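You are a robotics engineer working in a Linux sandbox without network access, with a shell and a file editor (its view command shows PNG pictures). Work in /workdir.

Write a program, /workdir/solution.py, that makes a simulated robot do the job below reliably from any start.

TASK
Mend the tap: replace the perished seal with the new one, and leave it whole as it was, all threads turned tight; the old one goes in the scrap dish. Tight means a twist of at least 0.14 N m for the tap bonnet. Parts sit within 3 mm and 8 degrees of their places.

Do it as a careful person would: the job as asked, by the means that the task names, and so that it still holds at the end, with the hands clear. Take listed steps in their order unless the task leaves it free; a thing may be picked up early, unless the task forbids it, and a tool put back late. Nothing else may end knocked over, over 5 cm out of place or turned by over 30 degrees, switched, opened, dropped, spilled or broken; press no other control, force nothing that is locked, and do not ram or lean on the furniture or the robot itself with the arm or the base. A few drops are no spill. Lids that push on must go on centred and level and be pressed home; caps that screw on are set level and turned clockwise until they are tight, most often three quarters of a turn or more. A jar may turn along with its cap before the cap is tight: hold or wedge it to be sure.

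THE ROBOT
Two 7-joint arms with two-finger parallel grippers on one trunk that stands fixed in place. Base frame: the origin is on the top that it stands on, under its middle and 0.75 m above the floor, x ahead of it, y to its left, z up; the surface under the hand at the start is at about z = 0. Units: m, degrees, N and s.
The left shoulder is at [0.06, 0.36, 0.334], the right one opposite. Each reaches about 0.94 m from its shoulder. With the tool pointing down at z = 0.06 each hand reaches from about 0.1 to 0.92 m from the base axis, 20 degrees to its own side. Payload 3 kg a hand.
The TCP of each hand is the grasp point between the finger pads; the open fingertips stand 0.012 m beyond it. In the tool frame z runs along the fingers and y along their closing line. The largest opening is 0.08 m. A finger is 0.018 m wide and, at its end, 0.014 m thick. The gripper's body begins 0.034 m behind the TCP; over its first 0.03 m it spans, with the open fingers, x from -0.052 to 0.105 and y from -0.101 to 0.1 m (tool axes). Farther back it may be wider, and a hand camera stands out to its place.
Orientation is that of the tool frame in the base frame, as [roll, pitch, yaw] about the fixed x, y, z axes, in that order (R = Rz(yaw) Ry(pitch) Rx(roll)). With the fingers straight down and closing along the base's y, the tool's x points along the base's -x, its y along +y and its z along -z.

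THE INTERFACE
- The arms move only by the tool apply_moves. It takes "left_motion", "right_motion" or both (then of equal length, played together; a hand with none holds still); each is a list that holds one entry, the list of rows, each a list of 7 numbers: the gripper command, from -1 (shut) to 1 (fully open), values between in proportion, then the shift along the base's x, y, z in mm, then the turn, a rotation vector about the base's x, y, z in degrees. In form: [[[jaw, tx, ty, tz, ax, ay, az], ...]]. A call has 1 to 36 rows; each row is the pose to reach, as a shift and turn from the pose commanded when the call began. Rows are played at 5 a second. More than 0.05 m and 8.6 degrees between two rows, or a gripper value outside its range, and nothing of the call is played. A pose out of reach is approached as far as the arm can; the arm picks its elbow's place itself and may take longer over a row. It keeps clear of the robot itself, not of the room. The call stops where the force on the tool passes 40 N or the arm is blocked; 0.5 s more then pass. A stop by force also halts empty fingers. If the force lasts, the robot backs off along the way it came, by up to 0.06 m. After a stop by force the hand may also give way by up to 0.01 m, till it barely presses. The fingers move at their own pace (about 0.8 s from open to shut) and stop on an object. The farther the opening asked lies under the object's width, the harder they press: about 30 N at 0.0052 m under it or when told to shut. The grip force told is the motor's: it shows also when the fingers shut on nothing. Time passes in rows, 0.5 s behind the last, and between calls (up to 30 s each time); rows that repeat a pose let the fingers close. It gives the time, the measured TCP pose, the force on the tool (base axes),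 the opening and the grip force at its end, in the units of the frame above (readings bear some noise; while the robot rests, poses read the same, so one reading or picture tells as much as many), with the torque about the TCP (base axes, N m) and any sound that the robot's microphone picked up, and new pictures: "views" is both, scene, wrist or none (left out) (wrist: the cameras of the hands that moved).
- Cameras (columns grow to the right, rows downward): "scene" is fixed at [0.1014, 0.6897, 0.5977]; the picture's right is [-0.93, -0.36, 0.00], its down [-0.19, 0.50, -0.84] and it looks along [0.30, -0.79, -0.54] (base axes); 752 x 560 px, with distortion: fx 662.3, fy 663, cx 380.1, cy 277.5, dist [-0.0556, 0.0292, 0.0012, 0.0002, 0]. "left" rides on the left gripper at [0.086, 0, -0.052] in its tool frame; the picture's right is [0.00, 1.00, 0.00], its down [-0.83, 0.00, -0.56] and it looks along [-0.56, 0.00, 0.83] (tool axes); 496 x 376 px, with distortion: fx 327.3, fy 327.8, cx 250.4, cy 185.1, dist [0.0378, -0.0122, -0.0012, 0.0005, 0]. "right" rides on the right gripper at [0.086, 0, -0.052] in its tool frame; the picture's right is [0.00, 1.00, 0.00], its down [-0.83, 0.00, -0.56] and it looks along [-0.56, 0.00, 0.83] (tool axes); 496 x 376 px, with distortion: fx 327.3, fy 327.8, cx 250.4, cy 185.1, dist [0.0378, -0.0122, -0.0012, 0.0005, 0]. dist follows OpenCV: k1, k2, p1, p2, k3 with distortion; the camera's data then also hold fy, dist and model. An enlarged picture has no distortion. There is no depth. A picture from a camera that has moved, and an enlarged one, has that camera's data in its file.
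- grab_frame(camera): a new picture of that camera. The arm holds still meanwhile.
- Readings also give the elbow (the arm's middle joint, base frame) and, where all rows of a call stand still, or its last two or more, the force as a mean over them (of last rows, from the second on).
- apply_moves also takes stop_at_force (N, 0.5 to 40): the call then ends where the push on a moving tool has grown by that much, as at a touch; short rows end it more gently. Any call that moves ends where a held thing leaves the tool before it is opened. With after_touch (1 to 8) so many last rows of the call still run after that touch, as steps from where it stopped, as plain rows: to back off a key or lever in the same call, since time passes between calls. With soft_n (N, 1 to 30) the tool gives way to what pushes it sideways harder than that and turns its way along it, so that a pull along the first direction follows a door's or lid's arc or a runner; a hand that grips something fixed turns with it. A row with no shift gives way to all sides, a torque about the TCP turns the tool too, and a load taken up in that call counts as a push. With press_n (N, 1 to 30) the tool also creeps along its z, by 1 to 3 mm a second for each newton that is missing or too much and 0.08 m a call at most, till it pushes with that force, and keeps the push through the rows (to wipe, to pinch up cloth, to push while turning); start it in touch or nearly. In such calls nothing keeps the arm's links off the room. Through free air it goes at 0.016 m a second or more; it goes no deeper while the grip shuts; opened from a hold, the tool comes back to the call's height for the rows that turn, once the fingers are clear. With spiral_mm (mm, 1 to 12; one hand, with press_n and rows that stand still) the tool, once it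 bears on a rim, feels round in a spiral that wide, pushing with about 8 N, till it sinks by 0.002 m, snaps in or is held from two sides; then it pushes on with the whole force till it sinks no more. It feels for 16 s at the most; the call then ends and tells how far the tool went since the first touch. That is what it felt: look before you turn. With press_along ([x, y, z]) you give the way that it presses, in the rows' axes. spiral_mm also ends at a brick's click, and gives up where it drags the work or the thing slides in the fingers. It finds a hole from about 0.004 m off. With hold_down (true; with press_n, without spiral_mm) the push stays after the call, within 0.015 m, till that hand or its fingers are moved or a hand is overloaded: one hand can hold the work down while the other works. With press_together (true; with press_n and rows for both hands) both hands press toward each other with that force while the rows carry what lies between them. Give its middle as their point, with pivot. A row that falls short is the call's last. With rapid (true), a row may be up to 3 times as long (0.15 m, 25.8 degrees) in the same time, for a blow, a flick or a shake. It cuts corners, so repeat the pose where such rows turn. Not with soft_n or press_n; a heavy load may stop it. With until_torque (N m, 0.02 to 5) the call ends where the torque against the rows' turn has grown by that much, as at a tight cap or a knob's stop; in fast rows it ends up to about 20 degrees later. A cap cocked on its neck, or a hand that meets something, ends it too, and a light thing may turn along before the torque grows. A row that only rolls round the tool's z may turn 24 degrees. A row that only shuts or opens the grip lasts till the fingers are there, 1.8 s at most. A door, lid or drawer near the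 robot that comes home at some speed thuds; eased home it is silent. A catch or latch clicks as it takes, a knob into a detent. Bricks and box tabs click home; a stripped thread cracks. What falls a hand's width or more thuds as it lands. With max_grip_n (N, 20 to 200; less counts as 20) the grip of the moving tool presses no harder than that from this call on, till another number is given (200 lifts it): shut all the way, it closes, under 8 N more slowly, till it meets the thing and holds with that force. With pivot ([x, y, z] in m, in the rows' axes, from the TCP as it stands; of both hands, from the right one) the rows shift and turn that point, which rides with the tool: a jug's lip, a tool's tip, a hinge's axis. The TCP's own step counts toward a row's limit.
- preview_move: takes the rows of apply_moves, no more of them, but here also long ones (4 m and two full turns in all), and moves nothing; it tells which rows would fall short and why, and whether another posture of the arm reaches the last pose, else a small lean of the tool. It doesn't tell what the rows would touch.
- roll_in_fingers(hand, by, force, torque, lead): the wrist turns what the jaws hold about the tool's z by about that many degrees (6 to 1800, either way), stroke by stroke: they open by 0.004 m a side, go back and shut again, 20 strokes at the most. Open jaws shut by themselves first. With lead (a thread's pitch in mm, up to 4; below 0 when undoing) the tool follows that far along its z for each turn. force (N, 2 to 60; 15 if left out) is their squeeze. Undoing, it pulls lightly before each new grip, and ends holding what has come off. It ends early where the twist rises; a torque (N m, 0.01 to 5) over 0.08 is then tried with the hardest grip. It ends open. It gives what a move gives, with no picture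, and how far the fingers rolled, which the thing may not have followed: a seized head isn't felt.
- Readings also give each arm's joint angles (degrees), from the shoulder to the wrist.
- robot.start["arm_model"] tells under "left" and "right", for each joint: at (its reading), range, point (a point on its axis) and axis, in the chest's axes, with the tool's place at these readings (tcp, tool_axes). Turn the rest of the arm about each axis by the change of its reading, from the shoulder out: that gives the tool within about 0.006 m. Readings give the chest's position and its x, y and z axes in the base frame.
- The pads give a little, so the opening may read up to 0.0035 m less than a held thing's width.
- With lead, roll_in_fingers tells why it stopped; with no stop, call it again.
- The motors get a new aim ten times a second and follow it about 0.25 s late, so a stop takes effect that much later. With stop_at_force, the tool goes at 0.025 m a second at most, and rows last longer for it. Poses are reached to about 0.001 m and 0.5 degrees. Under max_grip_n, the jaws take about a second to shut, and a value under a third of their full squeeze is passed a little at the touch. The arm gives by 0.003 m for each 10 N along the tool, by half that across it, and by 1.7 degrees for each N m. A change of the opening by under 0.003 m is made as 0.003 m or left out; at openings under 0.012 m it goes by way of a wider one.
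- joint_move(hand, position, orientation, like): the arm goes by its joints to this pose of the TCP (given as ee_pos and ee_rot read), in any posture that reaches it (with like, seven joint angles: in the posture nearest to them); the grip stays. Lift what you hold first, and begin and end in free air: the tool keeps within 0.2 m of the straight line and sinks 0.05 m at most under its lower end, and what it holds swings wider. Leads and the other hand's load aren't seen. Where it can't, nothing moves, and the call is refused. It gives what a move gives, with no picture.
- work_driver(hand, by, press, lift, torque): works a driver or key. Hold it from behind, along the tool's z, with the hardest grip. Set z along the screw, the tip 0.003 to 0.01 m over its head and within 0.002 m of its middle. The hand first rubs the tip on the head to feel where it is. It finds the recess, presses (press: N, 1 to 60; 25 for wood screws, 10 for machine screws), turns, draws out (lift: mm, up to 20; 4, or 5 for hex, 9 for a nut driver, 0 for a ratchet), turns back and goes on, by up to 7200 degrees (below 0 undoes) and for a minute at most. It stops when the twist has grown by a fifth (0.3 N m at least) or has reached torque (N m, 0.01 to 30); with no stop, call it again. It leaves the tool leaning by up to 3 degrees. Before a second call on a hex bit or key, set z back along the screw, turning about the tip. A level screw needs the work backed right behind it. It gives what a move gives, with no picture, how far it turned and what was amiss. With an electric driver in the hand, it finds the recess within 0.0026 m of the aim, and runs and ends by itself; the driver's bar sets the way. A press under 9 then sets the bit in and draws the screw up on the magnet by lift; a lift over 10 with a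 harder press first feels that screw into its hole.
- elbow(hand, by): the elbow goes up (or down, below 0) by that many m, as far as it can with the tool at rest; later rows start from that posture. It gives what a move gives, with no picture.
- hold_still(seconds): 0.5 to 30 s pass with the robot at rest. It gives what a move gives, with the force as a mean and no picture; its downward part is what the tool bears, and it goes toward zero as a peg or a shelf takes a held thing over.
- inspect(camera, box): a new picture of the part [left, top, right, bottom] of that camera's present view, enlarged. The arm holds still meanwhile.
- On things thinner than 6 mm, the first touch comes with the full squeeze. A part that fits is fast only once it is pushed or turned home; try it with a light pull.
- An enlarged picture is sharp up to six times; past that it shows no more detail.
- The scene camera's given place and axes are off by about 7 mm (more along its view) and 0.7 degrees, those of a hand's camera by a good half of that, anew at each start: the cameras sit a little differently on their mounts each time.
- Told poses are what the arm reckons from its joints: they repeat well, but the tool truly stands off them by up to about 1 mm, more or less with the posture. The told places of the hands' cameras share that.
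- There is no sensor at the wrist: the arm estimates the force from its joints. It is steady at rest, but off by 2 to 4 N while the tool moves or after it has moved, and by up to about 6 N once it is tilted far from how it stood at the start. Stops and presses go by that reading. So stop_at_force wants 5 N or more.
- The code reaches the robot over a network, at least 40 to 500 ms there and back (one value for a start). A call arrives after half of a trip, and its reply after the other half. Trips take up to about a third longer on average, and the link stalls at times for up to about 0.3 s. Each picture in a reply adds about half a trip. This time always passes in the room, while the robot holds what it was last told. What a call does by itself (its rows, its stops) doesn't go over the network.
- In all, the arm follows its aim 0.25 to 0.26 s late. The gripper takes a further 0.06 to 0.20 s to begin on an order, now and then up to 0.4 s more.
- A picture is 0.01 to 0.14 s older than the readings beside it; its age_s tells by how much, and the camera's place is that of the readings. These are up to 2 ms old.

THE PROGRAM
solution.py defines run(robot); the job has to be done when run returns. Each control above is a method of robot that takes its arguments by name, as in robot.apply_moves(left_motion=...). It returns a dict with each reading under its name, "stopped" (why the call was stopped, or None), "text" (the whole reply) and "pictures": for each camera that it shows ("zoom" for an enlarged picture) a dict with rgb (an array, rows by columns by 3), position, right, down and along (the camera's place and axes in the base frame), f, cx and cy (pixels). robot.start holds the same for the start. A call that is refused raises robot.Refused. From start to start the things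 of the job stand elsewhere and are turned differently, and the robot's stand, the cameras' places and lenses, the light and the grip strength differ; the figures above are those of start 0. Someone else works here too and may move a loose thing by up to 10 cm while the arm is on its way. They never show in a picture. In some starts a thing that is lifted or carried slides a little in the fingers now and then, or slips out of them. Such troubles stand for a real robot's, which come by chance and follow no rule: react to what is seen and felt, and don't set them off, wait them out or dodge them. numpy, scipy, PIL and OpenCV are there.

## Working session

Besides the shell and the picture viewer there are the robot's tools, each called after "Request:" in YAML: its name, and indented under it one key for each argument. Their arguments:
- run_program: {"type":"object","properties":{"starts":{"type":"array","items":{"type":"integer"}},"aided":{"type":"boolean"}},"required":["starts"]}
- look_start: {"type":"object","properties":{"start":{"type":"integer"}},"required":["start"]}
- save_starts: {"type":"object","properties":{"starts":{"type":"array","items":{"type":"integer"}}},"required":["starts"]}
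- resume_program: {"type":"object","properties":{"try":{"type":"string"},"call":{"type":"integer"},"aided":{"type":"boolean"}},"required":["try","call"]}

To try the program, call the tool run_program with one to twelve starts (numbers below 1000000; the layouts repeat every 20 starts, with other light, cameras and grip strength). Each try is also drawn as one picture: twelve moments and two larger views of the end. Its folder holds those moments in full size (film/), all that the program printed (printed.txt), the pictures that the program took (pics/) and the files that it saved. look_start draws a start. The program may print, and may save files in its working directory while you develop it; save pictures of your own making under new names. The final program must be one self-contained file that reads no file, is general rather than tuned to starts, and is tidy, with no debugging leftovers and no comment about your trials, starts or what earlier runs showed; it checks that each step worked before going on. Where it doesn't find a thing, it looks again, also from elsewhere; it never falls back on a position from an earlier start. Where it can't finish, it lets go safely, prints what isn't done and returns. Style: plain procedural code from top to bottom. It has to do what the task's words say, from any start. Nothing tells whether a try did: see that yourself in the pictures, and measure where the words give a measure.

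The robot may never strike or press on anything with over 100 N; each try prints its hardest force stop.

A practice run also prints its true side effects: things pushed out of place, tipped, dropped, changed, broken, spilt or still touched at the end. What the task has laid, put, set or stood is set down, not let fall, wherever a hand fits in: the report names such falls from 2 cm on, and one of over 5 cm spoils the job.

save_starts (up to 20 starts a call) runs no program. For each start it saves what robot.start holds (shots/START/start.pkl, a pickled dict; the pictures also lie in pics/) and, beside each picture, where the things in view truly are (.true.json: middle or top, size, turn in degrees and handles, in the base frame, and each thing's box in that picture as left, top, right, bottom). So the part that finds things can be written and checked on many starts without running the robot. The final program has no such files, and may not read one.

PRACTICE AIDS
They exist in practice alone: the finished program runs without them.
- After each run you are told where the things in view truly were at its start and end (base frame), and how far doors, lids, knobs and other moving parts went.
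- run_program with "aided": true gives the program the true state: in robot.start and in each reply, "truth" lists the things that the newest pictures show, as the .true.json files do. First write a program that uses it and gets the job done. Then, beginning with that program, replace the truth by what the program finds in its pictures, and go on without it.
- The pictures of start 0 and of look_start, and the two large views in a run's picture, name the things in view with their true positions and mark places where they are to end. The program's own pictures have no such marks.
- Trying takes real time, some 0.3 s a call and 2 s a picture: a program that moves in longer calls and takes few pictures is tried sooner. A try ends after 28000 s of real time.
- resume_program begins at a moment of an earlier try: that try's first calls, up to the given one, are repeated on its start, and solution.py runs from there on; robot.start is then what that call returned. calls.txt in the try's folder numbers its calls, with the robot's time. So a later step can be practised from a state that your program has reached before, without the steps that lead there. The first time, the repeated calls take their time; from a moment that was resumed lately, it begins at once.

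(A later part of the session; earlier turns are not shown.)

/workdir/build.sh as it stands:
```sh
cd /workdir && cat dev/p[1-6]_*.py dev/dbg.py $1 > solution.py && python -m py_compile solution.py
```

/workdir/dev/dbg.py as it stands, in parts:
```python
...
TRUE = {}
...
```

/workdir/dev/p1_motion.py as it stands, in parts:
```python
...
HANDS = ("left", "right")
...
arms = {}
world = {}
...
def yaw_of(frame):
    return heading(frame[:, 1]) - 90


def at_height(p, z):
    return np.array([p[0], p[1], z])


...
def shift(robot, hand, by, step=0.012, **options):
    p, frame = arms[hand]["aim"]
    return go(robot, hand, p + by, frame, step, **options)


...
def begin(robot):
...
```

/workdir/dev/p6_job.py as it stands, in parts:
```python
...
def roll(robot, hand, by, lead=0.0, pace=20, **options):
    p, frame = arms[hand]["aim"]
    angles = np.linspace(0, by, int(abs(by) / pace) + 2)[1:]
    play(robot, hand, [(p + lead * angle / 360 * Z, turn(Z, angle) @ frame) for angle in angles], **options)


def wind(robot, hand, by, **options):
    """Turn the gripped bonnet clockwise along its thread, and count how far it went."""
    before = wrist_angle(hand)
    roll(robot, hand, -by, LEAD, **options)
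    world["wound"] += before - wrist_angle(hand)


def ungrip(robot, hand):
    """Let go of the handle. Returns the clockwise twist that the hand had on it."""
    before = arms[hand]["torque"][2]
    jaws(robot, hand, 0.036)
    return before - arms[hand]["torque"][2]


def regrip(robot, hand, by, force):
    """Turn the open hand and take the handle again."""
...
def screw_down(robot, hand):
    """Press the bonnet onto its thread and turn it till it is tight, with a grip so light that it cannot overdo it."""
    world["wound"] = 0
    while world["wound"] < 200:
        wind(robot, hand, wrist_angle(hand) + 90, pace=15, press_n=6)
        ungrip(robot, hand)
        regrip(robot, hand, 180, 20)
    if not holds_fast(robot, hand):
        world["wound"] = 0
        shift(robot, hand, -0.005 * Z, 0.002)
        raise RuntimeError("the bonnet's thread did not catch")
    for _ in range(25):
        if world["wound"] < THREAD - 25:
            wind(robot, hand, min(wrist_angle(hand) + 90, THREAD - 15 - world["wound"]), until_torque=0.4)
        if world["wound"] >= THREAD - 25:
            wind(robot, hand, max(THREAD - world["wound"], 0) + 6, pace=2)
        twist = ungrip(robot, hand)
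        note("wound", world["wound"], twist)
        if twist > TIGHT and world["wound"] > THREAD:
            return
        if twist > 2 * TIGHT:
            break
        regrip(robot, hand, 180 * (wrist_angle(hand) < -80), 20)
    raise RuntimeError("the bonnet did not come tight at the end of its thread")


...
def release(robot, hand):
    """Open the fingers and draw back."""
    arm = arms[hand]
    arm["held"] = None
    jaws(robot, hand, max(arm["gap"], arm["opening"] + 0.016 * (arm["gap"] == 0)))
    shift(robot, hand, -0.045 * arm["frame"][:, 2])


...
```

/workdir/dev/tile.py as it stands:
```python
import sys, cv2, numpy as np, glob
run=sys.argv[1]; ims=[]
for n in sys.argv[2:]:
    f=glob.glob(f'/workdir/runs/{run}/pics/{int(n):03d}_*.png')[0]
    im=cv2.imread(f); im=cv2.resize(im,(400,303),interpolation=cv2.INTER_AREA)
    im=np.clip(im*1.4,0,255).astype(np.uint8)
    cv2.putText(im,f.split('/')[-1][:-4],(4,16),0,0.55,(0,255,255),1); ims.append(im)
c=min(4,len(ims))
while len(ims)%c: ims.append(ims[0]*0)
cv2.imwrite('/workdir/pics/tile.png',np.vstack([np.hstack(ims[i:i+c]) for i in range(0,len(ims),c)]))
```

View /workdir/runs/049_start3008/film.png

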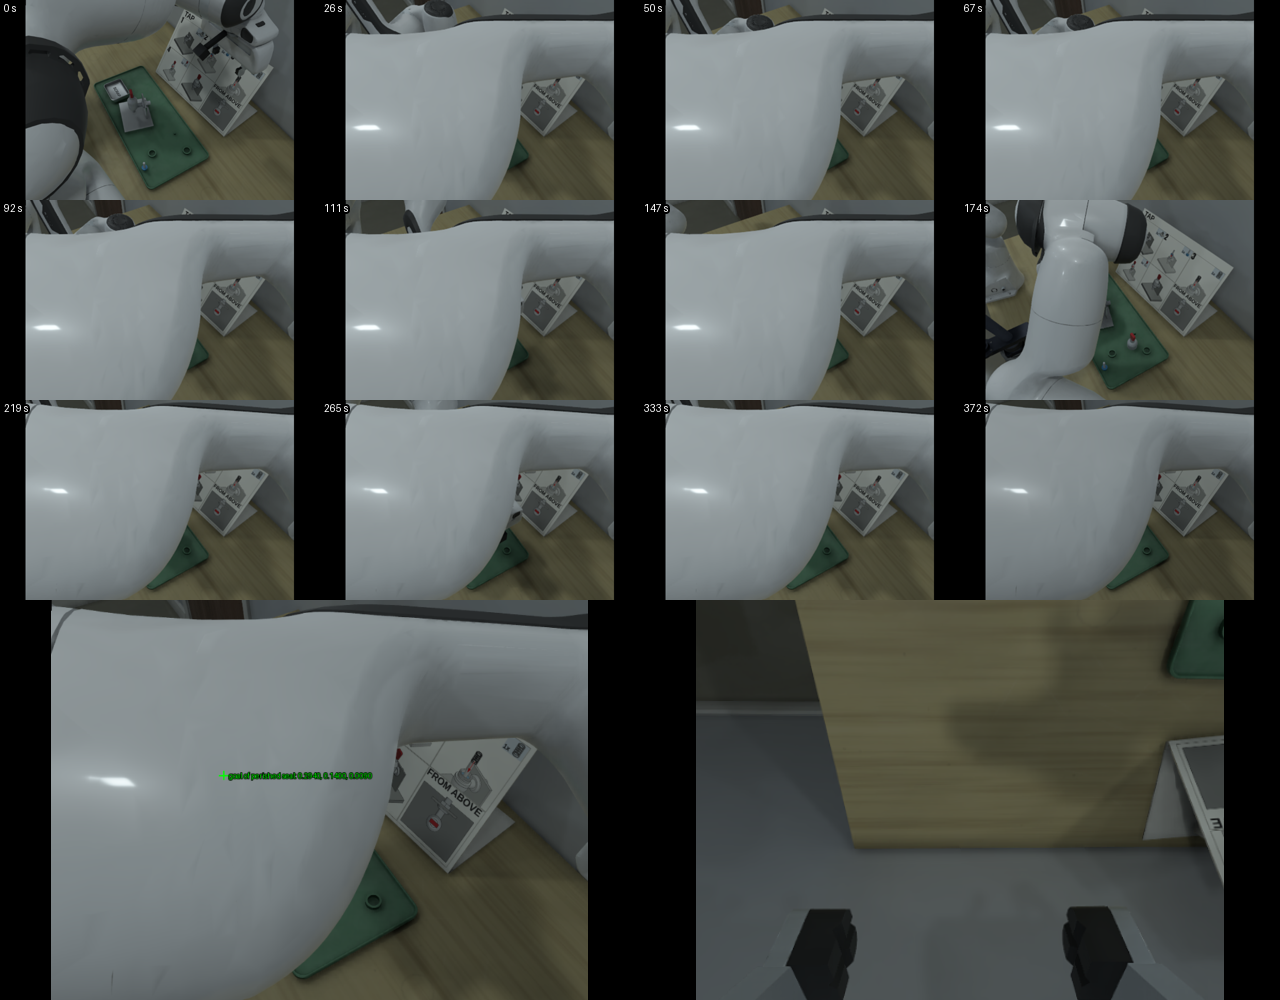

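```bash
cd /workdir; tail -n 56 runs/049_start3001/calls.txt | awk '{printf "%s:%.1f%s ", $1, $2-p, substr($4,1,1); p=$2}'; echo; sh build.sh; for r in runs/047_* runs/048_*; do echo -n "$(basename $r) "; grep -B1 -m1 "screw_down/wind" $r/trace.txt | tr '\n' ' ' | sed -E 's/ +/ /g; s/bring[^ ]*//; s/ o 0.*//' ; echo; done | cut -c1-150
```

```text
122:286.4a 123:3.9a 124:0.3i 125:0.5i 126:2.3a 127:7.4a 128:2.0a 129:2.0a 130:2.8a 131:0.9a 132:2.8a 133:3.2a 134:2.0a 135:2.8a 136:1.0a 137:2.8a 138:1.6a 139:1.7a 140:2.6a 141:2.3a 142:2.8a 143:1.0a 144:2.7a 145:2.7a 146:1.4a 147:2.8a 148:1.0a 149:2.7a 150:2.6a 151:2.2a 152:2.8a 153:1.0a 154:2.8a 155:2.6a 156:1.6a 157:2.7a 158:1.0a 159:2.8a 160:1.8a 161:3.0a 162:1.5a 163:1.0a 164:1.0a 165:2.8a 166:1.6a 167:1.6a 168:1.0a 169:0.9a 170:2.8a 171:1.6a 172:1.6a 173:1.2a 174:1.8a 175:1.8a 176:0.3i 177:6.2a 
047_start1011  n insert 0 0 [-0.02 -0.1 0.45] #178 414s  r [0.313, 0.0905, 0.1464] [179.9, -0.1, -164.7] F [-1.4, -2.7, 6.5] Tz -0.05
047_start1021  n insert 1.5 0 [0.16 0.19 0.64] #132 306s  r [0.3098, 0.0512, 0.1462] [-180.0, 0.2, -166.3] F [2.1, -2.1, 5.7] Tz 0.19
047_start1023  n insert 0 0 [0.17 0.14 0.44] #140 336s  r [0.2267, 0.0045, 0.147] [-179.9, 0.1, -159.8] F [0.3, -4.8, 8.9] Tz 0.16
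047_start1033  n insert 0 0 [-0.14 -0.04 -0.01] #130 307s  r [0.2181, 0.006, 0.1462] [-179.8, 0.0, -158.9] F [-0.9, 0.8, 4.9] Tz 0.17
047_start1034  n insert -2 -1 [-0.72 0.06 0.78] #184 458s  r [0.3058, 0.0244, 0.1465] [-180.0, 0.0, -167.5] F [-1.8, 0.1, 4.9] Tz 0.2
047_start1051  n insert 0 0 [-0.14 -0.25 0.61] #128 269s  r [0.3129, 0.09, 0.1464] [-179.8, 0.1, -164.2] F [-2.5, -2.1, 5.9] Tz 0.09
047_start1056  n insert 0 0 [-0.21 0.46 0.58] #126 277s  r [0.3354, 0.1371, 0.1471] [-179.8, 0.0, -163.7] F [-0.5, -2.2, 6.0] Tz -0.08
047_start1063  n insert 0 0 [0.16 0.17 0.5 ] #128 264s  r [0.2262, 0.0042, 0.1466] [180.0, 0.1, -159.8] F [-2.1, -0.3, 6.2] Tz 0.11
047_start1066  n insert 0 0 [0.12 0.06 0.96] #130 312s  r [0.3866, 0.0947, 0.146] [-179.9, 0.2, -171.1] F [0.9, -3.3, 5.3] Tz -0.14
047_start1075  n insert 0 0 [-0.05 0.16 0.63] #161 411s  r [0.3155, 0.0458, 0.1468] [179.9, 0.1, -167.4] F [-0.7, -2.2, 7.4] Tz 0.09
047_start1094  n insert 0 0 [0.31 0.37 0.49] #131 308s  r [0.3055, 0.0248, 0.1456] [-179.9, 0.0, -167.8] F [-1.1, -1.6, 6.1] Tz -0.2
047_start40  n insert 0 0 [-0.4 0.31 1.09] #146 312s  l [0.3381, -0.017, 0.1462] [-179.9, 0.0, -8.6] F [-2.1, 5.0, 5.0] Tz 0.05
048_start2002  n insert 0 0 [-0.42 -0. 0.19] #146 377s  l [0.2425, -0.0152, 0.1461] [-179.8, 0.2, -19.4] F [-1.4, 2.0, 2.7] Tz 0.14
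048_start2004  n insert 0 0 [0.08 0.22 1.04] #157 372s  l [0.3716, -0.0628, 0.146] [179.9, -0.1, -8.7] F [-4.7, 5.5, 5.6] Tz 0.01
048_start2005  n insert 0 0 [-0.03 0.33 0.72] #130 283s  l [0.3264, -0.0193, 0.1463] [179.9, 0.2, -10.1] F [-0.1, -1.0, 6.8] Tz 0.05
048_start2006  n insert 0 0 [-0.23 -0.41 0.6 ] #129 293s  r [0.3862, 0.0946, 0.1464] [-179.9, 0.2, -170.9] F [-0.9, -1.4, 2.8] Tz 0.04
048_start2007  n insert 0 0 [-0.05 -0.25 0.24] #130 314s  l [0.2718, -0.0282, 0.1463] [179.8, 0.3, -16.3] F [-0.8, 2.2, 4.5] Tz 0.26
048_start2008  n insert 0 0 [-0.04 -0.04 0.34] #128 270s  l [0.3006, -0.0055, 0.1467] [179.9, 0.1, -11.6] F [0.1, 1.9, 4.9] Tz 0.17
048_start2009  n insert 0 0 [-0.41 0.44 0.77] #129 304s  l [0.3674, -0.0432, 0.1465] [-179.9, -0.1, -7.9] F [-0.5, 0.8, 5.1] Tz 0.09
048_start2010  n insert 0 0 [-0.53 -0.05 0.42] #129 266s  l [0.3654, -0.0098, 0.1467] [180.0, 0.1, -5.4] F [-5.0, 2.6, 7.2] Tz 0.02
048_start2012  n insert 0 0 [-0.3 -0. 0.39] #151 348s  r [0.3141, 0.089, 0.1466] [179.9, -0.1, -164.6] F [-2.6, -4.4, 6.1] Tz 0.12
048_start2017  n insert 0 0 [-0.24 -0.4 0.38] #127 259s  r [0.3539, 0.0775, 0.146] [-179.7, -0.2, -169.2] F [0.0, -0.2, 6.0] Tz -0.19
048_start2018  n insert 0 0 [0.06 0.23 0.1 ] #126 272s  l [0.2835, -0.1341, 0.1461] [-180.0, 0.0, -20.4] F [0.4, -0.1, 3.5] Tz 0.14
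048_start2019  n insert 0 0 [-0.21 0.27 0.31] #173 390s  l [0.3141, -0.0437, 0.1462] [-179.9, 0.2, -12.9] F [-3.4, 2.9, 5.1] Tz -0.19
```

Request:
run_program:
  starts: [3001]
  aided: true

```text
start 3001: the program ran to its end; ended at 387 s after 167 calls; force stops 0; side effects: none; picture: runs/050_start3001/film.png
truly, at the start (base frame, m): tap stand middle [0.317, 0.051, 0.049], turned -86.0 degrees; new seal middle [0.254, -0.139, 0.028], turned 76.0 degrees; tap bonnet middle [0.309, 0.05, 0.117], turned -86.0 degrees; tap scrap top [0.261, 0.265, 0.009], turned -88.0 degrees; tap leaflet middle [0.571, 0.03, 0.133], turned -93.0 degrees; scrap dish middle [0.261, 0.265, 0.016], turned -88.0 degrees; tap kit tray middle [0.311, 0.097, 0.007], turned -88.0 degrees
truly, at the end (base frame, m): tap stand middle [0.317, 0.051, 0.049], turned -86.0 degrees; new seal middle [0.309, 0.05, 0.098], turned 76.0 degrees; tap bonnet middle [0.31, 0.05, 0.117], turned -86.0 degrees; perished seal middle [0.265, 0.243, 0.032], turned -115.0 degrees; tap scrap top [0.261, 0.265, 0.009], turned -88.0 degrees
The tap is mended.
real s 529 cpu 17
```

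```bash
cd /workdir; ls runs/049_start3008/pics | grep png | tr '\n' ' '; echo; grep -B3 -A3 -m1 "screw_down/wind" runs/050_start3001/trace.txt | cut -c1-190; grep -n "def roll" -A5 dev/p6_job.py; cat > dev/exp1.py <<'E'

def _run(robot):
    begin(robot)
    hand = min(HANDS, key=lambda h: arms[h]["p"][2]); arm = arms[hand]; arm["gap"] = 0
    world["tap"] = at_height(arm["p"], 0)
    shift(robot, hand, 0.001 * Z, 0.001)
    roll(robot, hand, -24, pace=8)
    print("yaw after loose turn", yaw_of(arm["frame"]), arm["p"])
    screw_down(robot, hand)
    print("wound", world["wound"], yaw_of(arm["frame"]))
    release(robot, hand)
E
sh build.sh dev/exp1.py; python dev/tile.py 049_start3008 $(ls runs/049_start3008/pics | grep zoom.png | sed -n '8,19p' | cut -c1-3)
```

```text
000_left.png 000_right.png 000_scene.png 006_left.png 007_right.png 011_zoom.png 014_zoom.png 064_zoom.png 065_left.png 073_zoom.png 075_zoom.png 083_left.png 090_zoom.png 094_zoom.png 102_zoom.png 103_right.png 110_zoom.png 114_zoom.png 122_zoom.png 123_zoom.png 130_zoom.png 132_zoom.png 139_zoom.png 146_zoom.png 148_zoom.png 155_zoom.png 156_zoom.png 202_zoom.png 
#126 293s bring/put/insert/go r [0.3103, 0.05, 0.1877] [-179.9, 0.2, -84.2] F [-1.6, -1.3, -0.6] Tz -0.09 o 0.0086 25.9 j [4, 3, 55, 141, -4, 38, -35] 
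#127 301s bring/put/insert/go r [0.3097, 0.0498, 0.1471] [-179.8, 0.1, -84.5] F [0.4, -1.2, -0.7] Tz -0.02 o 0.0086 26.3 j [7, 11, 50, 141, -16, 33, -25] STOP
   n insert 0 0 [-0.72 -0.12  0.57]
#128 303s bring/put/screw_down/wind/roll r [0.3099, 0.0499, 0.1467] [-179.9, 0.1, -166.4] F [-3.5, -4.7, 6.6] Tz -0.08 o 0.0086 25.7 j [20, 9, 37, 141, -10, 32, 53] 
#129 305s bring/put/screw_down/ungrip/jaws r [0.3099, 0.0499, 0.1467] [-180.0, 0.1, -166.4] F [-1.4, -1.0, -1.6] Tz -0.06 o 0.0355 0.1 j [20, 9, 37, 141, -10, 32, 52] 
#130 307s bring/put/screw_down/regrip/roll r [0.3097, 0.05, 0.1442] [-180.0, -0.1, 14.0] F [0.3, -2.1, -2.0] Tz -0.1 o 0.0355 0.0 j [-8, 18, 64, 140, -30, 35, -114] 
#131 308s bring/put/screw_down/regrip/go r [0.3109, 0.0496, 0.146] [180.0, -0.1, 13.5] F [-0.9, -1.6, -0.9] Tz -0.07 o 0.0355 0.1 j [-9, 18, 65, 140, -29, 36, -114] 
172:def roll(robot, hand, by, lead=0.0, pace=20, **options):
173-    p, frame = arms[hand]["aim"]
174-    angles = np.linspace(0, by, int(abs(by) / pace) + 2)[1:]
175-    play(robot, hand, [(p + lead * angle / 360 * Z, turn(Z, angle) @ frame) for angle in angles], **options)
176-
177-
```

View /workdir/pics/tile.png

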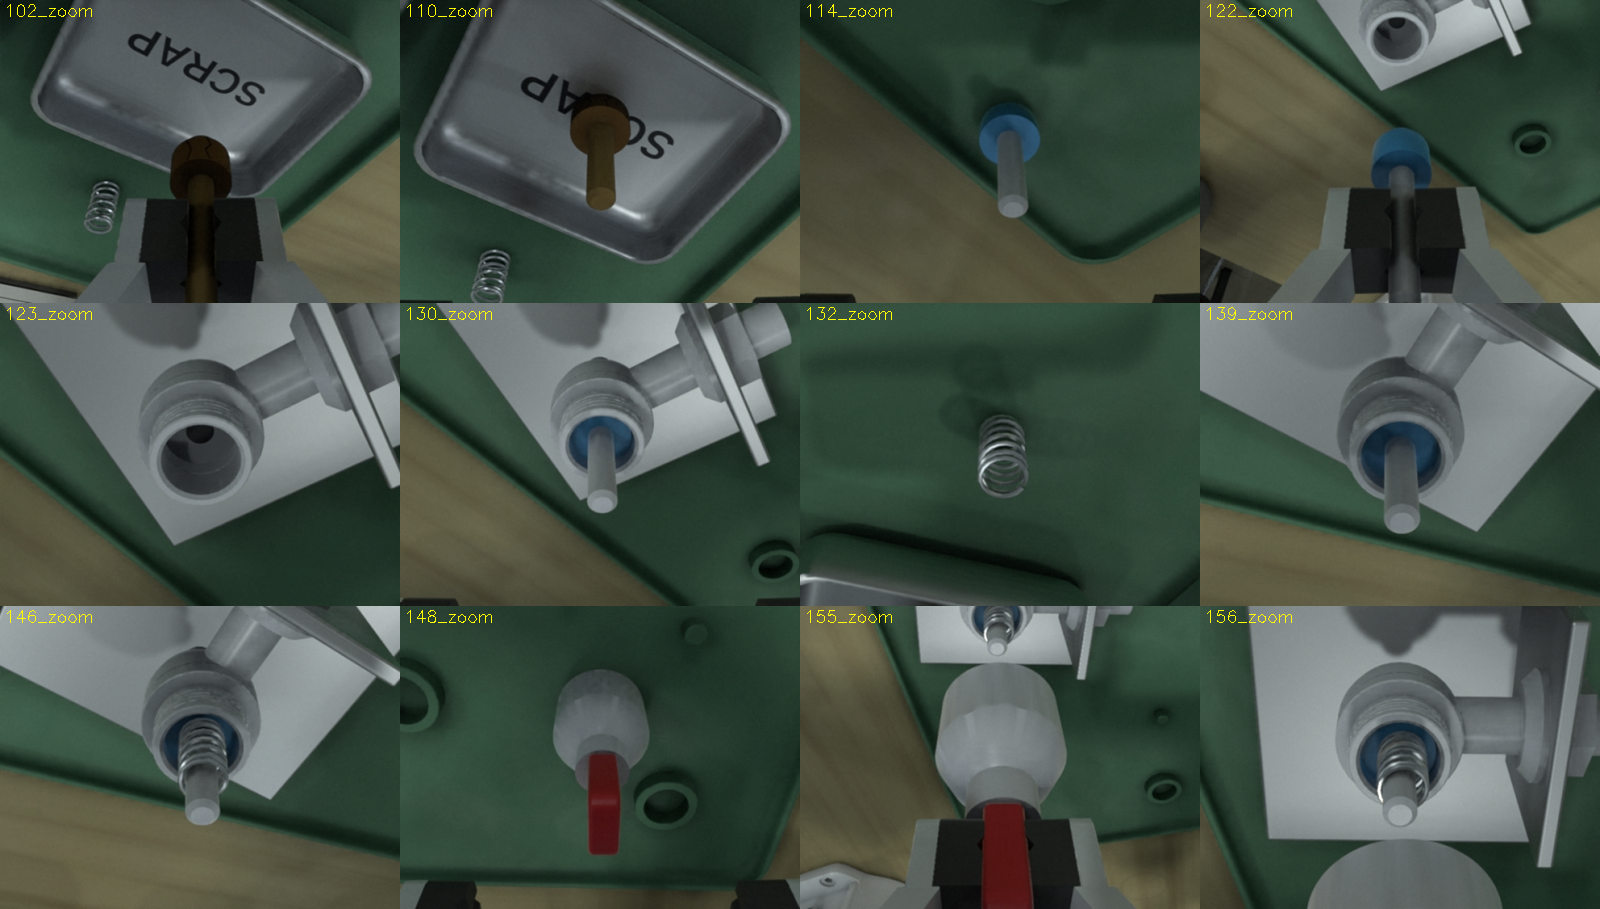

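Request:
resume_program:
  try: "050_start3001"
  call: 127
  aided: true

```text
start 3001: the program ran to its end; ended at 381 s after 39 calls; force stops 0; side effects: none; picture: runs/051_start3001/film.png
truly, at the start (base frame, m): tap stand middle [0.317, 0.051, 0.049], turned -86.0 degrees; new seal middle [0.254, -0.139, 0.028], turned 76.0 degrees; tap bonnet middle [0.309, 0.05, 0.117], turned -86.0 degrees; tap scrap top [0.261, 0.265, 0.009], turned -88.0 degrees; tap leaflet middle [0.571, 0.03, 0.133], turned -93.0 degrees; scrap dish middle [0.261, 0.265, 0.016], turned -88.0 degrees; tap kit tray middle [0.311, 0.097, 0.007], turned -88.0 degrees
truly, at the end (base frame, m): tap stand middle [0.317, 0.05, 0.049], turned -86.0 degrees; tap bonnet middle [0.309, 0.05, 0.117], turned -100.0 degrees; perished seal middle [0.265, 0.243, 0.032], turned -115.0 degrees; tap scrap top [0.261, 0.265, 0.009], turned -88.0 degrees; tap kit tray middle [0.311, 0.097, 0.007], turned -88.0 degrees; tap leaflet middle [0.571, 0.03, 0.133], turned -93.0 degrees; scrap dish middle [0.261, 0.265, 0.016], turned -88.0 degrees
yaw after loose turn 71.5 [0.3098 0.0495 0.1471]
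wound 1084.6005236011677 67.3993018668815
real s 121 cpu 1
```

```bash
cd /workdir; r=$(ls -dt runs/* | head -1); echo $r; grep -E "^yaw|wound|!" $r/trace.txt | cut -c1-170; head -4 $r/trace.txt | cut -c1-170
```

```text
runs/051_start3001
yaw after loose turn 71.5 [0.3098 0.0495 0.1471]
   n wound 418.6 -0.03
   n wound 598.5 0.03
   n wound 779.1 -0.01
   n wound 959.3 -0.05
   n wound 1084.6 0.66
wound 1084.6005236011677 67.3993018668815
#1 302s shift/go r [0.3099, 0.05, 0.147] [-179.8, 0.1, -84.5] F [0.7, -0.1, -4.1] Tz -0.02 o 0.0086 26.3 j [7, 11, 50, 141, -16, 32, -25] 
#2 303s roll r [0.3098, 0.0495, 0.1471] [-179.9, 0.0, -108.5] F [-3.1, -3.4, -2.2] Tz -0.06 o 0.0086 25.9 j [11, 10, 46, 141, -14, 32, -3] 
yaw after loose turn 71.5 [0.3098 0.0495 0.1471]
#3 305s screw_down/wind/roll r [0.31, 0.0496, 0.1468] [-179.8, 0.0, -166.3] F [-2.8, -4.7, 5.8] Tz -0.04 o 0.0086 26.1 j [20, 9, 38, 141, -10, 32, 52] 
```

```bash
cd /workdir; tail -n 9 runs/051_start3001/trace.txt | cut -c1-150; tail -n 12 runs/050_start3001/trace.txt | head -6 | cut -c1-160; for r in runs/04[78]_*; do grep -B2 "n wound 108" $r/trace.txt | head -1 | sed -E 's/.*Tz/Tz/; s/ j .*//' | tr '\n' ' '; grep "n wound 108" $r/trace.txt; done
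```

```text
#33 368s screw_down/regrip/go r [0.3101, 0.0498, 0.1421] [179.9, -0.1, 13.7] F [-0.3, -1.5, -0.8] Tz -0.07 o 0.0358 0.1 j [-2, 16, 58, 140, -24, 34, -
#34 371s screw_down/regrip/jaws r [0.3102, 0.0498, 0.142] [180.0, -0.1, 13.7] F [-0.3, -1.7, -0.6] Tz -0.06 o 0.0086 18.2 j [-2, 16, 58, 140, -24, 34,
#35 373s screw_down/wind/roll r [0.3102, 0.0496, 0.1415] [180.0, 0.1, -92.4] F [-0.1, -2.0, 1.6] Tz -0.06 o 0.009 17.8 j [16, 10, 41, 141, -13, 31, -2
#36 376s screw_down/wind/roll r [0.3102, 0.05, 0.1415] [-179.8, 0.2, -111.6] F [-0.9, -1.9, -1.4] Tz 0.59 o 0.0115 26.1 j [19, 10, 38, 141, -12, 31, -
#37 378s screw_down/ungrip/jaws r [0.3102, 0.05, 0.1415] [-179.8, 0.2, -112.6] F [-1.0, -1.9, -1.0] Tz -0.07 o 0.0355 0.1 j [19, 10, 38, 141, -12, 31,
   n wound 1084.6 0.66
wound 1084.6005236011677 67.3993018668815
#38 379s release/jaws r [0.3102, 0.05, 0.1415] [-179.8, 0.2, -112.6] F [-1.0, -2.0, -1.1] Tz -0.07 o 0.0355 0.0 j [19, 10, 38, 141, -12, 31, 0] 
#39 381s release/shift/go r [0.3099, 0.0501, 0.1863] [-179.8, 0.2, -112.6] F [-0.9, -2.1, -1.5] Tz -0.08 o 0.0355 0.0 j [18, 2, 41, 141, -3, 37, -7] 
#159 369s bring/put/screw_down/regrip/jaws r [0.3103, 0.0497, 0.1414] [179.9, 0.0, 12.7] F [-0.7, -1.4, -1.1] Tz -0.16 o 0.0086 18.1 j [1, 14, 56, 140, -22, 33,
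#160 371s bring/put/screw_down/wind/roll r [0.3102, 0.0495, 0.1411] [180.0, 0.1, -68.8] F [0.1, -2.4, -1.0] Tz 0.0 o 0.009 18.5 j [15, 11, 42, 141, -14, 32, -43
#161 374s bring/put/screw_down/wind/roll r [0.3102, 0.0496, 0.141] [-179.9, 0.1, -88.5] F [-0.6, -2.7, 0.1] Tz 0.38 o 0.0093 20.5 j [18, 10, 40, 141, -13, 31, -
#162 376s bring/put/screw_down/ungrip/jaws r [0.3102, 0.0496, 0.141] [-179.9, 0.1, -89.5] F [-0.5, -2.2, -0.4] Tz -0.13 o 0.0362 0.0 j [18, 10, 39, 141, -13, 31
   n wound 1084.9 0.51
#163 377s bring/put/release/jaws r [0.3102, 0.0496, 0.141] [-179.9, 0.1, -89.5] F [-0.5, -2.3, -0.4] Tz -0.14 o 0.0362 0.1 j [18, 10, 39, 141, -13, 31, -23] 
Tz 0.34 o 0.0096 18.1    n wound 1084.9 0.39
Tz 0.62 o 0.0094 18.3    n wound 1085.3 0.44
Tz 0.41 o 0.009 18.9    n wound 1085.1 0.42
Tz 0.39 o 0.0092 19.7    n wound 1085.1 0.41
Tz 0.56 o 0.0098 22.6    n wound 1084.9 0.46
Tz 0.51 o 0.0095 21.0    n wound 1085.1 0.45
Tz 0.23 o 0.0092 19.1    n wound 1084.8 0.35
Tz 0.45 o 0.01 21.3    n wound 1085.2 0.48
Tz 0.4 o 0.0096 21.7    n wound 1085.1 0.42
Tz 0.31 o 0.0091 17.9    n wound 1084.9 0.36
Tz 0.37 o 0.0093 19.5    n wound 1085.5 0.43
Tz 0.51 o 0.0095 20.0    n wound 1085.3 0.49
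Tz 0.62 o 0.0092 18.0    n wound 1085.0 0.53
Tz 0.36 o 0.0098 19.5    n wound 1085.1 0.32
Tz 0.51 o 0.009 18.1    n wound 1084.8 0.43
Tz 0.38 o 0.0097 20.9    n wound 1085.1 0.49
Tz 0.42 o 0.0093 21.3    n wound 1085.2 0.39
Tz 0.5 o 0.0094 22.2    n wound 1084.9 0.43
Tz 0.35 o 0.009 17.3    n wound 1085.2 0.31
Tz 0.62 o 0.0097 20.3    n wound 1085.3 0.5
Tz 0.71 o 0.0096 22.1    n wound 1084.7 0.5
Tz 0.41 o 0.0092 21.0    n wound 1084.9 0.43
Tz 0.41 o 0.0094 19.7    n wound 1085.1 0.32
Tz 0.19 o 0.0092 22.2    n wound 1084.9 0.48
```

```bash
cd /workdir; cat > dev/exp1.py <<'E'

def _run(robot):
    begin(robot)
    hand = min(HANDS, key=lambda h: arms[h]["p"][2]); arm = arms[hand]; arm["gap"] = 0
    world["tap"] = at_height(arm["p"], 0)
    shift(robot, hand, 0.002 * Z, 0.001)
    screw_down(robot, hand)
    print("wound", world["wound"], yaw_of(arm["frame"]))
    release(robot, hand)
E
sh build.sh dev/exp1.py
```

```text
(no output)
```

Request:
resume_program:
  try: "050_start3001"
  call: 127
  aided: true

```text
start 3001: the program ran to its end; ended at 405 s after 53 calls; force stops 0; side effects: none; picture: runs/052_start3001/film.png
truly, at the start (base frame, m): tap stand middle [0.317, 0.051, 0.049], turned -86.0 degrees; new seal middle [0.254, -0.139, 0.028], turned 76.0 degrees; tap bonnet middle [0.309, 0.05, 0.117], turned -86.0 degrees; tap scrap top [0.261, 0.265, 0.009], turned -88.0 degrees; tap leaflet middle [0.571, 0.03, 0.133], turned -93.0 degrees; scrap dish middle [0.261, 0.265, 0.016], turned -88.0 degrees; tap kit tray middle [0.311, 0.097, 0.007], turned -88.0 degrees
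truly, at the end (base frame, m): tap stand middle [0.317, 0.051, 0.049], turned -86.0 degrees; tap bonnet middle [0.309, 0.05, 0.117], turned -101.0 degrees; perished seal middle [0.265, 0.243, 0.032], turned -115.0 degrees; tap scrap top [0.261, 0.265, 0.009], turned -88.0 degrees; tap kit tray middle [0.311, 0.097, 0.007], turned -88.0 degrees; tap leaflet middle [0.571, 0.03, 0.133], turned -93.0 degrees; scrap dish middle [0.261, 0.265, 0.016], turned -88.0 degrees
wound 1103.2993018668815 72.10139625773033
real s 151 cpu 1
```

```bash
cd /workdir; r=$(ls -dt runs/* | head -1); head -2 $r/trace.txt | cut -c1-150; grep "n wound 10" $r/trace.txt; python - <<'E'
s=open('dev/p6_job.py').read()
s=s.replace('''def roll(robot, hand, by, lead=0.0, pace=20, **options):
    p, frame = arms[hand]["aim"]
    angles = np.linspace(0, by, int(abs(by) / pace) + 2)[1:]
''','''def roll(robot, hand, by, lead=0.0, pace=20, dwell=0, **options):
    """Turn the hand about the upright by pace degrees a row, after dwell rows in which a push can build up."""
    p, frame = arms[hand]["aim"]
    angles = np.r_[np.zeros(dwell), np.linspace(0, by, int(abs(by) / pace) + 2)[1:]]
''')
assert s.count('pace=15, press_n=6')==1
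s=s.replace('pace=15, press_n=6','pace=15, dwell=4, press_n=6')
open('dev/p6_job.py','w').write(s)
E
sh build.sh dev/exp1.py
```

```text
#1 302s shift/go r [0.3097, 0.0502, 0.1493] [-179.8, 0.1, -84.6] F [0.1, -1.0, -1.9] Tz -0.12 o 0.0086 25.9 j [7, 11, 50, 141, -15, 33, -26] 
#2 304s screw_down/wind/roll r [0.31, 0.0499, 0.1471] [-179.9, 0.1, -166.3] F [-1.9, -4.4, 4.7] Tz -0.04 o 0.0086 26.0 j [20, 9, 37, 141, -11, 32, 53]
   n wound 1085.6 0.19
   n wound 1091.5 0.18
   n wound 1097.7 0.19
```

Request:
resume_program:
  try: "050_start3001"
  call: 127
  aided: true

```text
start 3001: the program ran to its end; ended at 398 s after 48 calls; force stops 0; side effects: none; picture: runs/053_start3001/film.png
truly, at the start (base frame, m): tap stand middle [0.317, 0.051, 0.049], turned -86.0 degrees; new seal middle [0.254, -0.139, 0.028], turned 76.0 degrees; tap bonnet middle [0.309, 0.05, 0.117], turned -86.0 degrees; tap scrap top [0.261, 0.265, 0.009], turned -88.0 degrees; tap leaflet middle [0.571, 0.03, 0.133], turned -93.0 degrees; scrap dish middle [0.261, 0.265, 0.016], turned -88.0 degrees; tap kit tray middle [0.311, 0.097, 0.007], turned -88.0 degrees
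truly, at the end (base frame, m): tap stand middle [0.317, 0.051, 0.049], turned -86.0 degrees; tap bonnet middle [0.309, 0.05, 0.117], turned -101.0 degrees; perished seal middle [0.265, 0.243, 0.032], turned -115.0 degrees; tap scrap top [0.261, 0.265, 0.009], turned -88.0 degrees; tap kit tray middle [0.311, 0.097, 0.007], turned -88.0 degrees; tap leaflet middle [0.571, 0.03, 0.133], turned -93.0 degrees; scrap dish middle [0.261, 0.265, 0.016], turned -88.0 degrees
wound 1097.0972074739057 78.40017453301382
real s 149 cpu 1
```

```bash
cd /workdir; r=$(ls -dt runs/* | head -1); head -2 $r/trace.txt | cut -c1-150; grep "n wound 10" $r/trace.txt; python final.py
```

```text
#1 302s shift/go r [0.3097, 0.0502, 0.1492] [-179.8, 0.2, -84.6] F [0.2, -1.1, -1.8] Tz -0.12 o 0.0086 25.9 j [7, 11, 50, 141, -15, 33, -26] 
#2 305s screw_down/wind/roll r [0.31, 0.0499, 0.1471] [-179.9, 0.2, -166.2] F [-2.4, -4.1, 5.1] Tz -0.1 o 0.0086 26.0 j [20, 9, 37, 141, -11, 32, 52] 
   n wound 1085.3 0.1
   n wound 1091.2 0.2
   n wound 1097.1 0.22
unused set() undefined set() lines 1472 longest 120
```

```bash
cd /workdir; python - <<'E'
s=open('dev/p6_job.py').read()
s=s.replace('''def roll(robot, hand, by, lead=0.0, pace=20, dwell=0, **options):
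    """Turn the hand about the upright by pace degrees a row, after dwell rows in which a push can build up."""
    p, frame = arms[hand]["aim"]
    angles = np.r_[np.zeros(dwell), np.linspace(0, by, int(abs(by) / pace) + 2)[1:]]
''','''def roll(robot, hand, by, lead=0.0, pace=20, **options):
    p, frame = arms[hand]["aim"]
    angles = np.linspace(0, by, int(abs(by) / pace) + 2)[1:]
''').replace('dwell=4, ','')
open('dev/p6_job.py','w').write(s)
E
cat > dev/exp1.py <<'E'

def _run(robot):
    begin(robot)
    hand = min(HANDS, key=lambda h: arms[h]["p"][2]); arm = arms[hand]; arm["gap"] = 0
    world["tap"] = at_height(arm["p"], 0); world["wound"] = 983
    wind(robot, hand, 65)
    for _ in range(11):
        wind(robot, hand, 5, pace=2); o = arm["opening"]
        t = ungrip(robot, hand)
        print("   x", round(world["wound"]), round(yaw_of(arm["frame"]) - 180, 1), round(t, 2), o, TRUE["tap bonnet"]["yaw"])
        regrip(robot, hand, 0, 20)
    release(robot, hand)
E
sh build.sh dev/exp1.py
```

```text
(no output)
```

Request:
resume_program:
  try: "050_start3001"
  call: 159
  aided: true

```text
start 3001: the program crashed; ended at 448 s after 51 calls; force stops 0; side effects: tap bonnet is still touched; picture: runs/054_start3001/film.png
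truly, at the start (base frame, m): tap stand middle [0.317, 0.051, 0.049], turned -86.0 degrees; new seal middle [0.254, -0.139, 0.028], turned 76.0 degrees; tap bonnet middle [0.309, 0.05, 0.117], turned -86.0 degrees; tap scrap top [0.261, 0.265, 0.009], turned -88.0 degrees; tap leaflet middle [0.571, 0.03, 0.133], turned -93.0 degrees; scrap dish middle [0.261, 0.265, 0.016], turned -88.0 degrees; tap kit tray middle [0.311, 0.097, 0.007], turned -88.0 degrees
truly, at the end (base frame, m): tap stand middle [0.317, 0.051, 0.049], turned -86.0 degrees; tap bonnet middle [0.31, 0.05, 0.117], turned -86.0 degrees; perished seal middle [0.266, 0.243, 0.032], turned -115.0 degrees; tap scrap top [0.262, 0.265, 0.009], turned -88.0 degrees; tap kit tray middle [0.311, 0.097, 0.007], turned -88.0 degrees; scrap dish middle [0.262, 0.265, 0.016], turned -88.0 degrees; tap leaflet middle [0.571, 0.03, 0.133], turned -93.0 degrees

real s 108 cpu 1
Traceback (most recent call last):
  File "solution.py", line 1527, in run
    _run(s)
    ~~~~^^^
  File "solution.py", line 1542, in _run
    regrip(robot, hand, 0, 20)
    ~~~~~~^^^^^^^^^^^^^^^^^^^^
  File "solution.py", line 1259, in regrip
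    raise RuntimeError("the fingers are not on the handle")
RuntimeError: the fingers are not on the handle
```

```bash
cd /workdir; r=$(ls -dt runs/* | head -1); grep -E "^   [x!]" $r/trace.txt; python final.py
```

```text
   x 1053 -417.2 0.01 0.0086 -57.0
   x 1058 -422.2 0.03 0.0086 -62.0
   x 1062 -427.4 0.08 0.0086 -67.0
   x 1067 -432.4 0.08 0.0086 -72.0
   x 1072 -437.1 0.18 0.009 -77.0
   x 1076 -442.1 0.17 0.009 -81.0
   x 1081 -447.3 0.28 0.009 -86.0
   x 1086 -92.3 0.43 0.0099 -86.0
   x 1090 -97.0 0.54 0.0115 -86.0
   x 1094 -101.5 0.58 0.0128 -86.0
unused set() undefined set() lines 1471 longest 120
```

```bash
cd /workdir && ls dev && grep -n "TIGHT" dev/p*.py && diff solution.py dev/clean_049.py && echo same
```

```text
base.py
calib.npy
clean_029.py
clean_040.py
clean_049.py
dbg.py
e1.py
e10.py
e11.py
e12.py
e13.py
e2.py
e3.py
e4.py
e5.py
e6.py
e7.py
e8.py
e9.py
exp1.py
fault.py
fault2.py
fault3.py
fault4.py
fault5.py
lib.py
margins.py
mkspring.py
mont.py
o1.txt
o2.txt
o_1.6.txt
o_2.0.txt
off.py
old
p1_motion.py
p2_survey.py
p3_fit.py
p4_find.py
p5_plan.py
p6_job.py
reg.py
show.py
slides.py
smoke.py
sum.sh
t10.py
t11.py
t12.py
t13.py
t14.py
t15.py
t16.py
t17.py
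t18.py
t19.py
t2.py
t20.py
t21.py
t22.py
t23.py
t24.py
t25.py
t26.py
t27.py
t28.py
t29.py
t3.py
t30.py
t31.py
t4.py
t40.py
t41.py
t42.py
t43.py
t43_1.6.py
t43_2.0.py
t44.py
t45.py
t46.py
t47.py
t48.py
t49.py
t5.py
t50.py
t6.py
t7.py
t8.py
t9.py
t_show.py
t_survey.py
tile.py
tr.py
v029
v039
dev/p6_job.py:161:THREAD, LEAD, TIGHT = 1080, 0.002, 0.21
dev/p6_job.py:248:        if twist > TIGHT and world["wound"] > THREAD:
dev/p6_job.py:250:        if twist > 2 * TIGHT:
same
```

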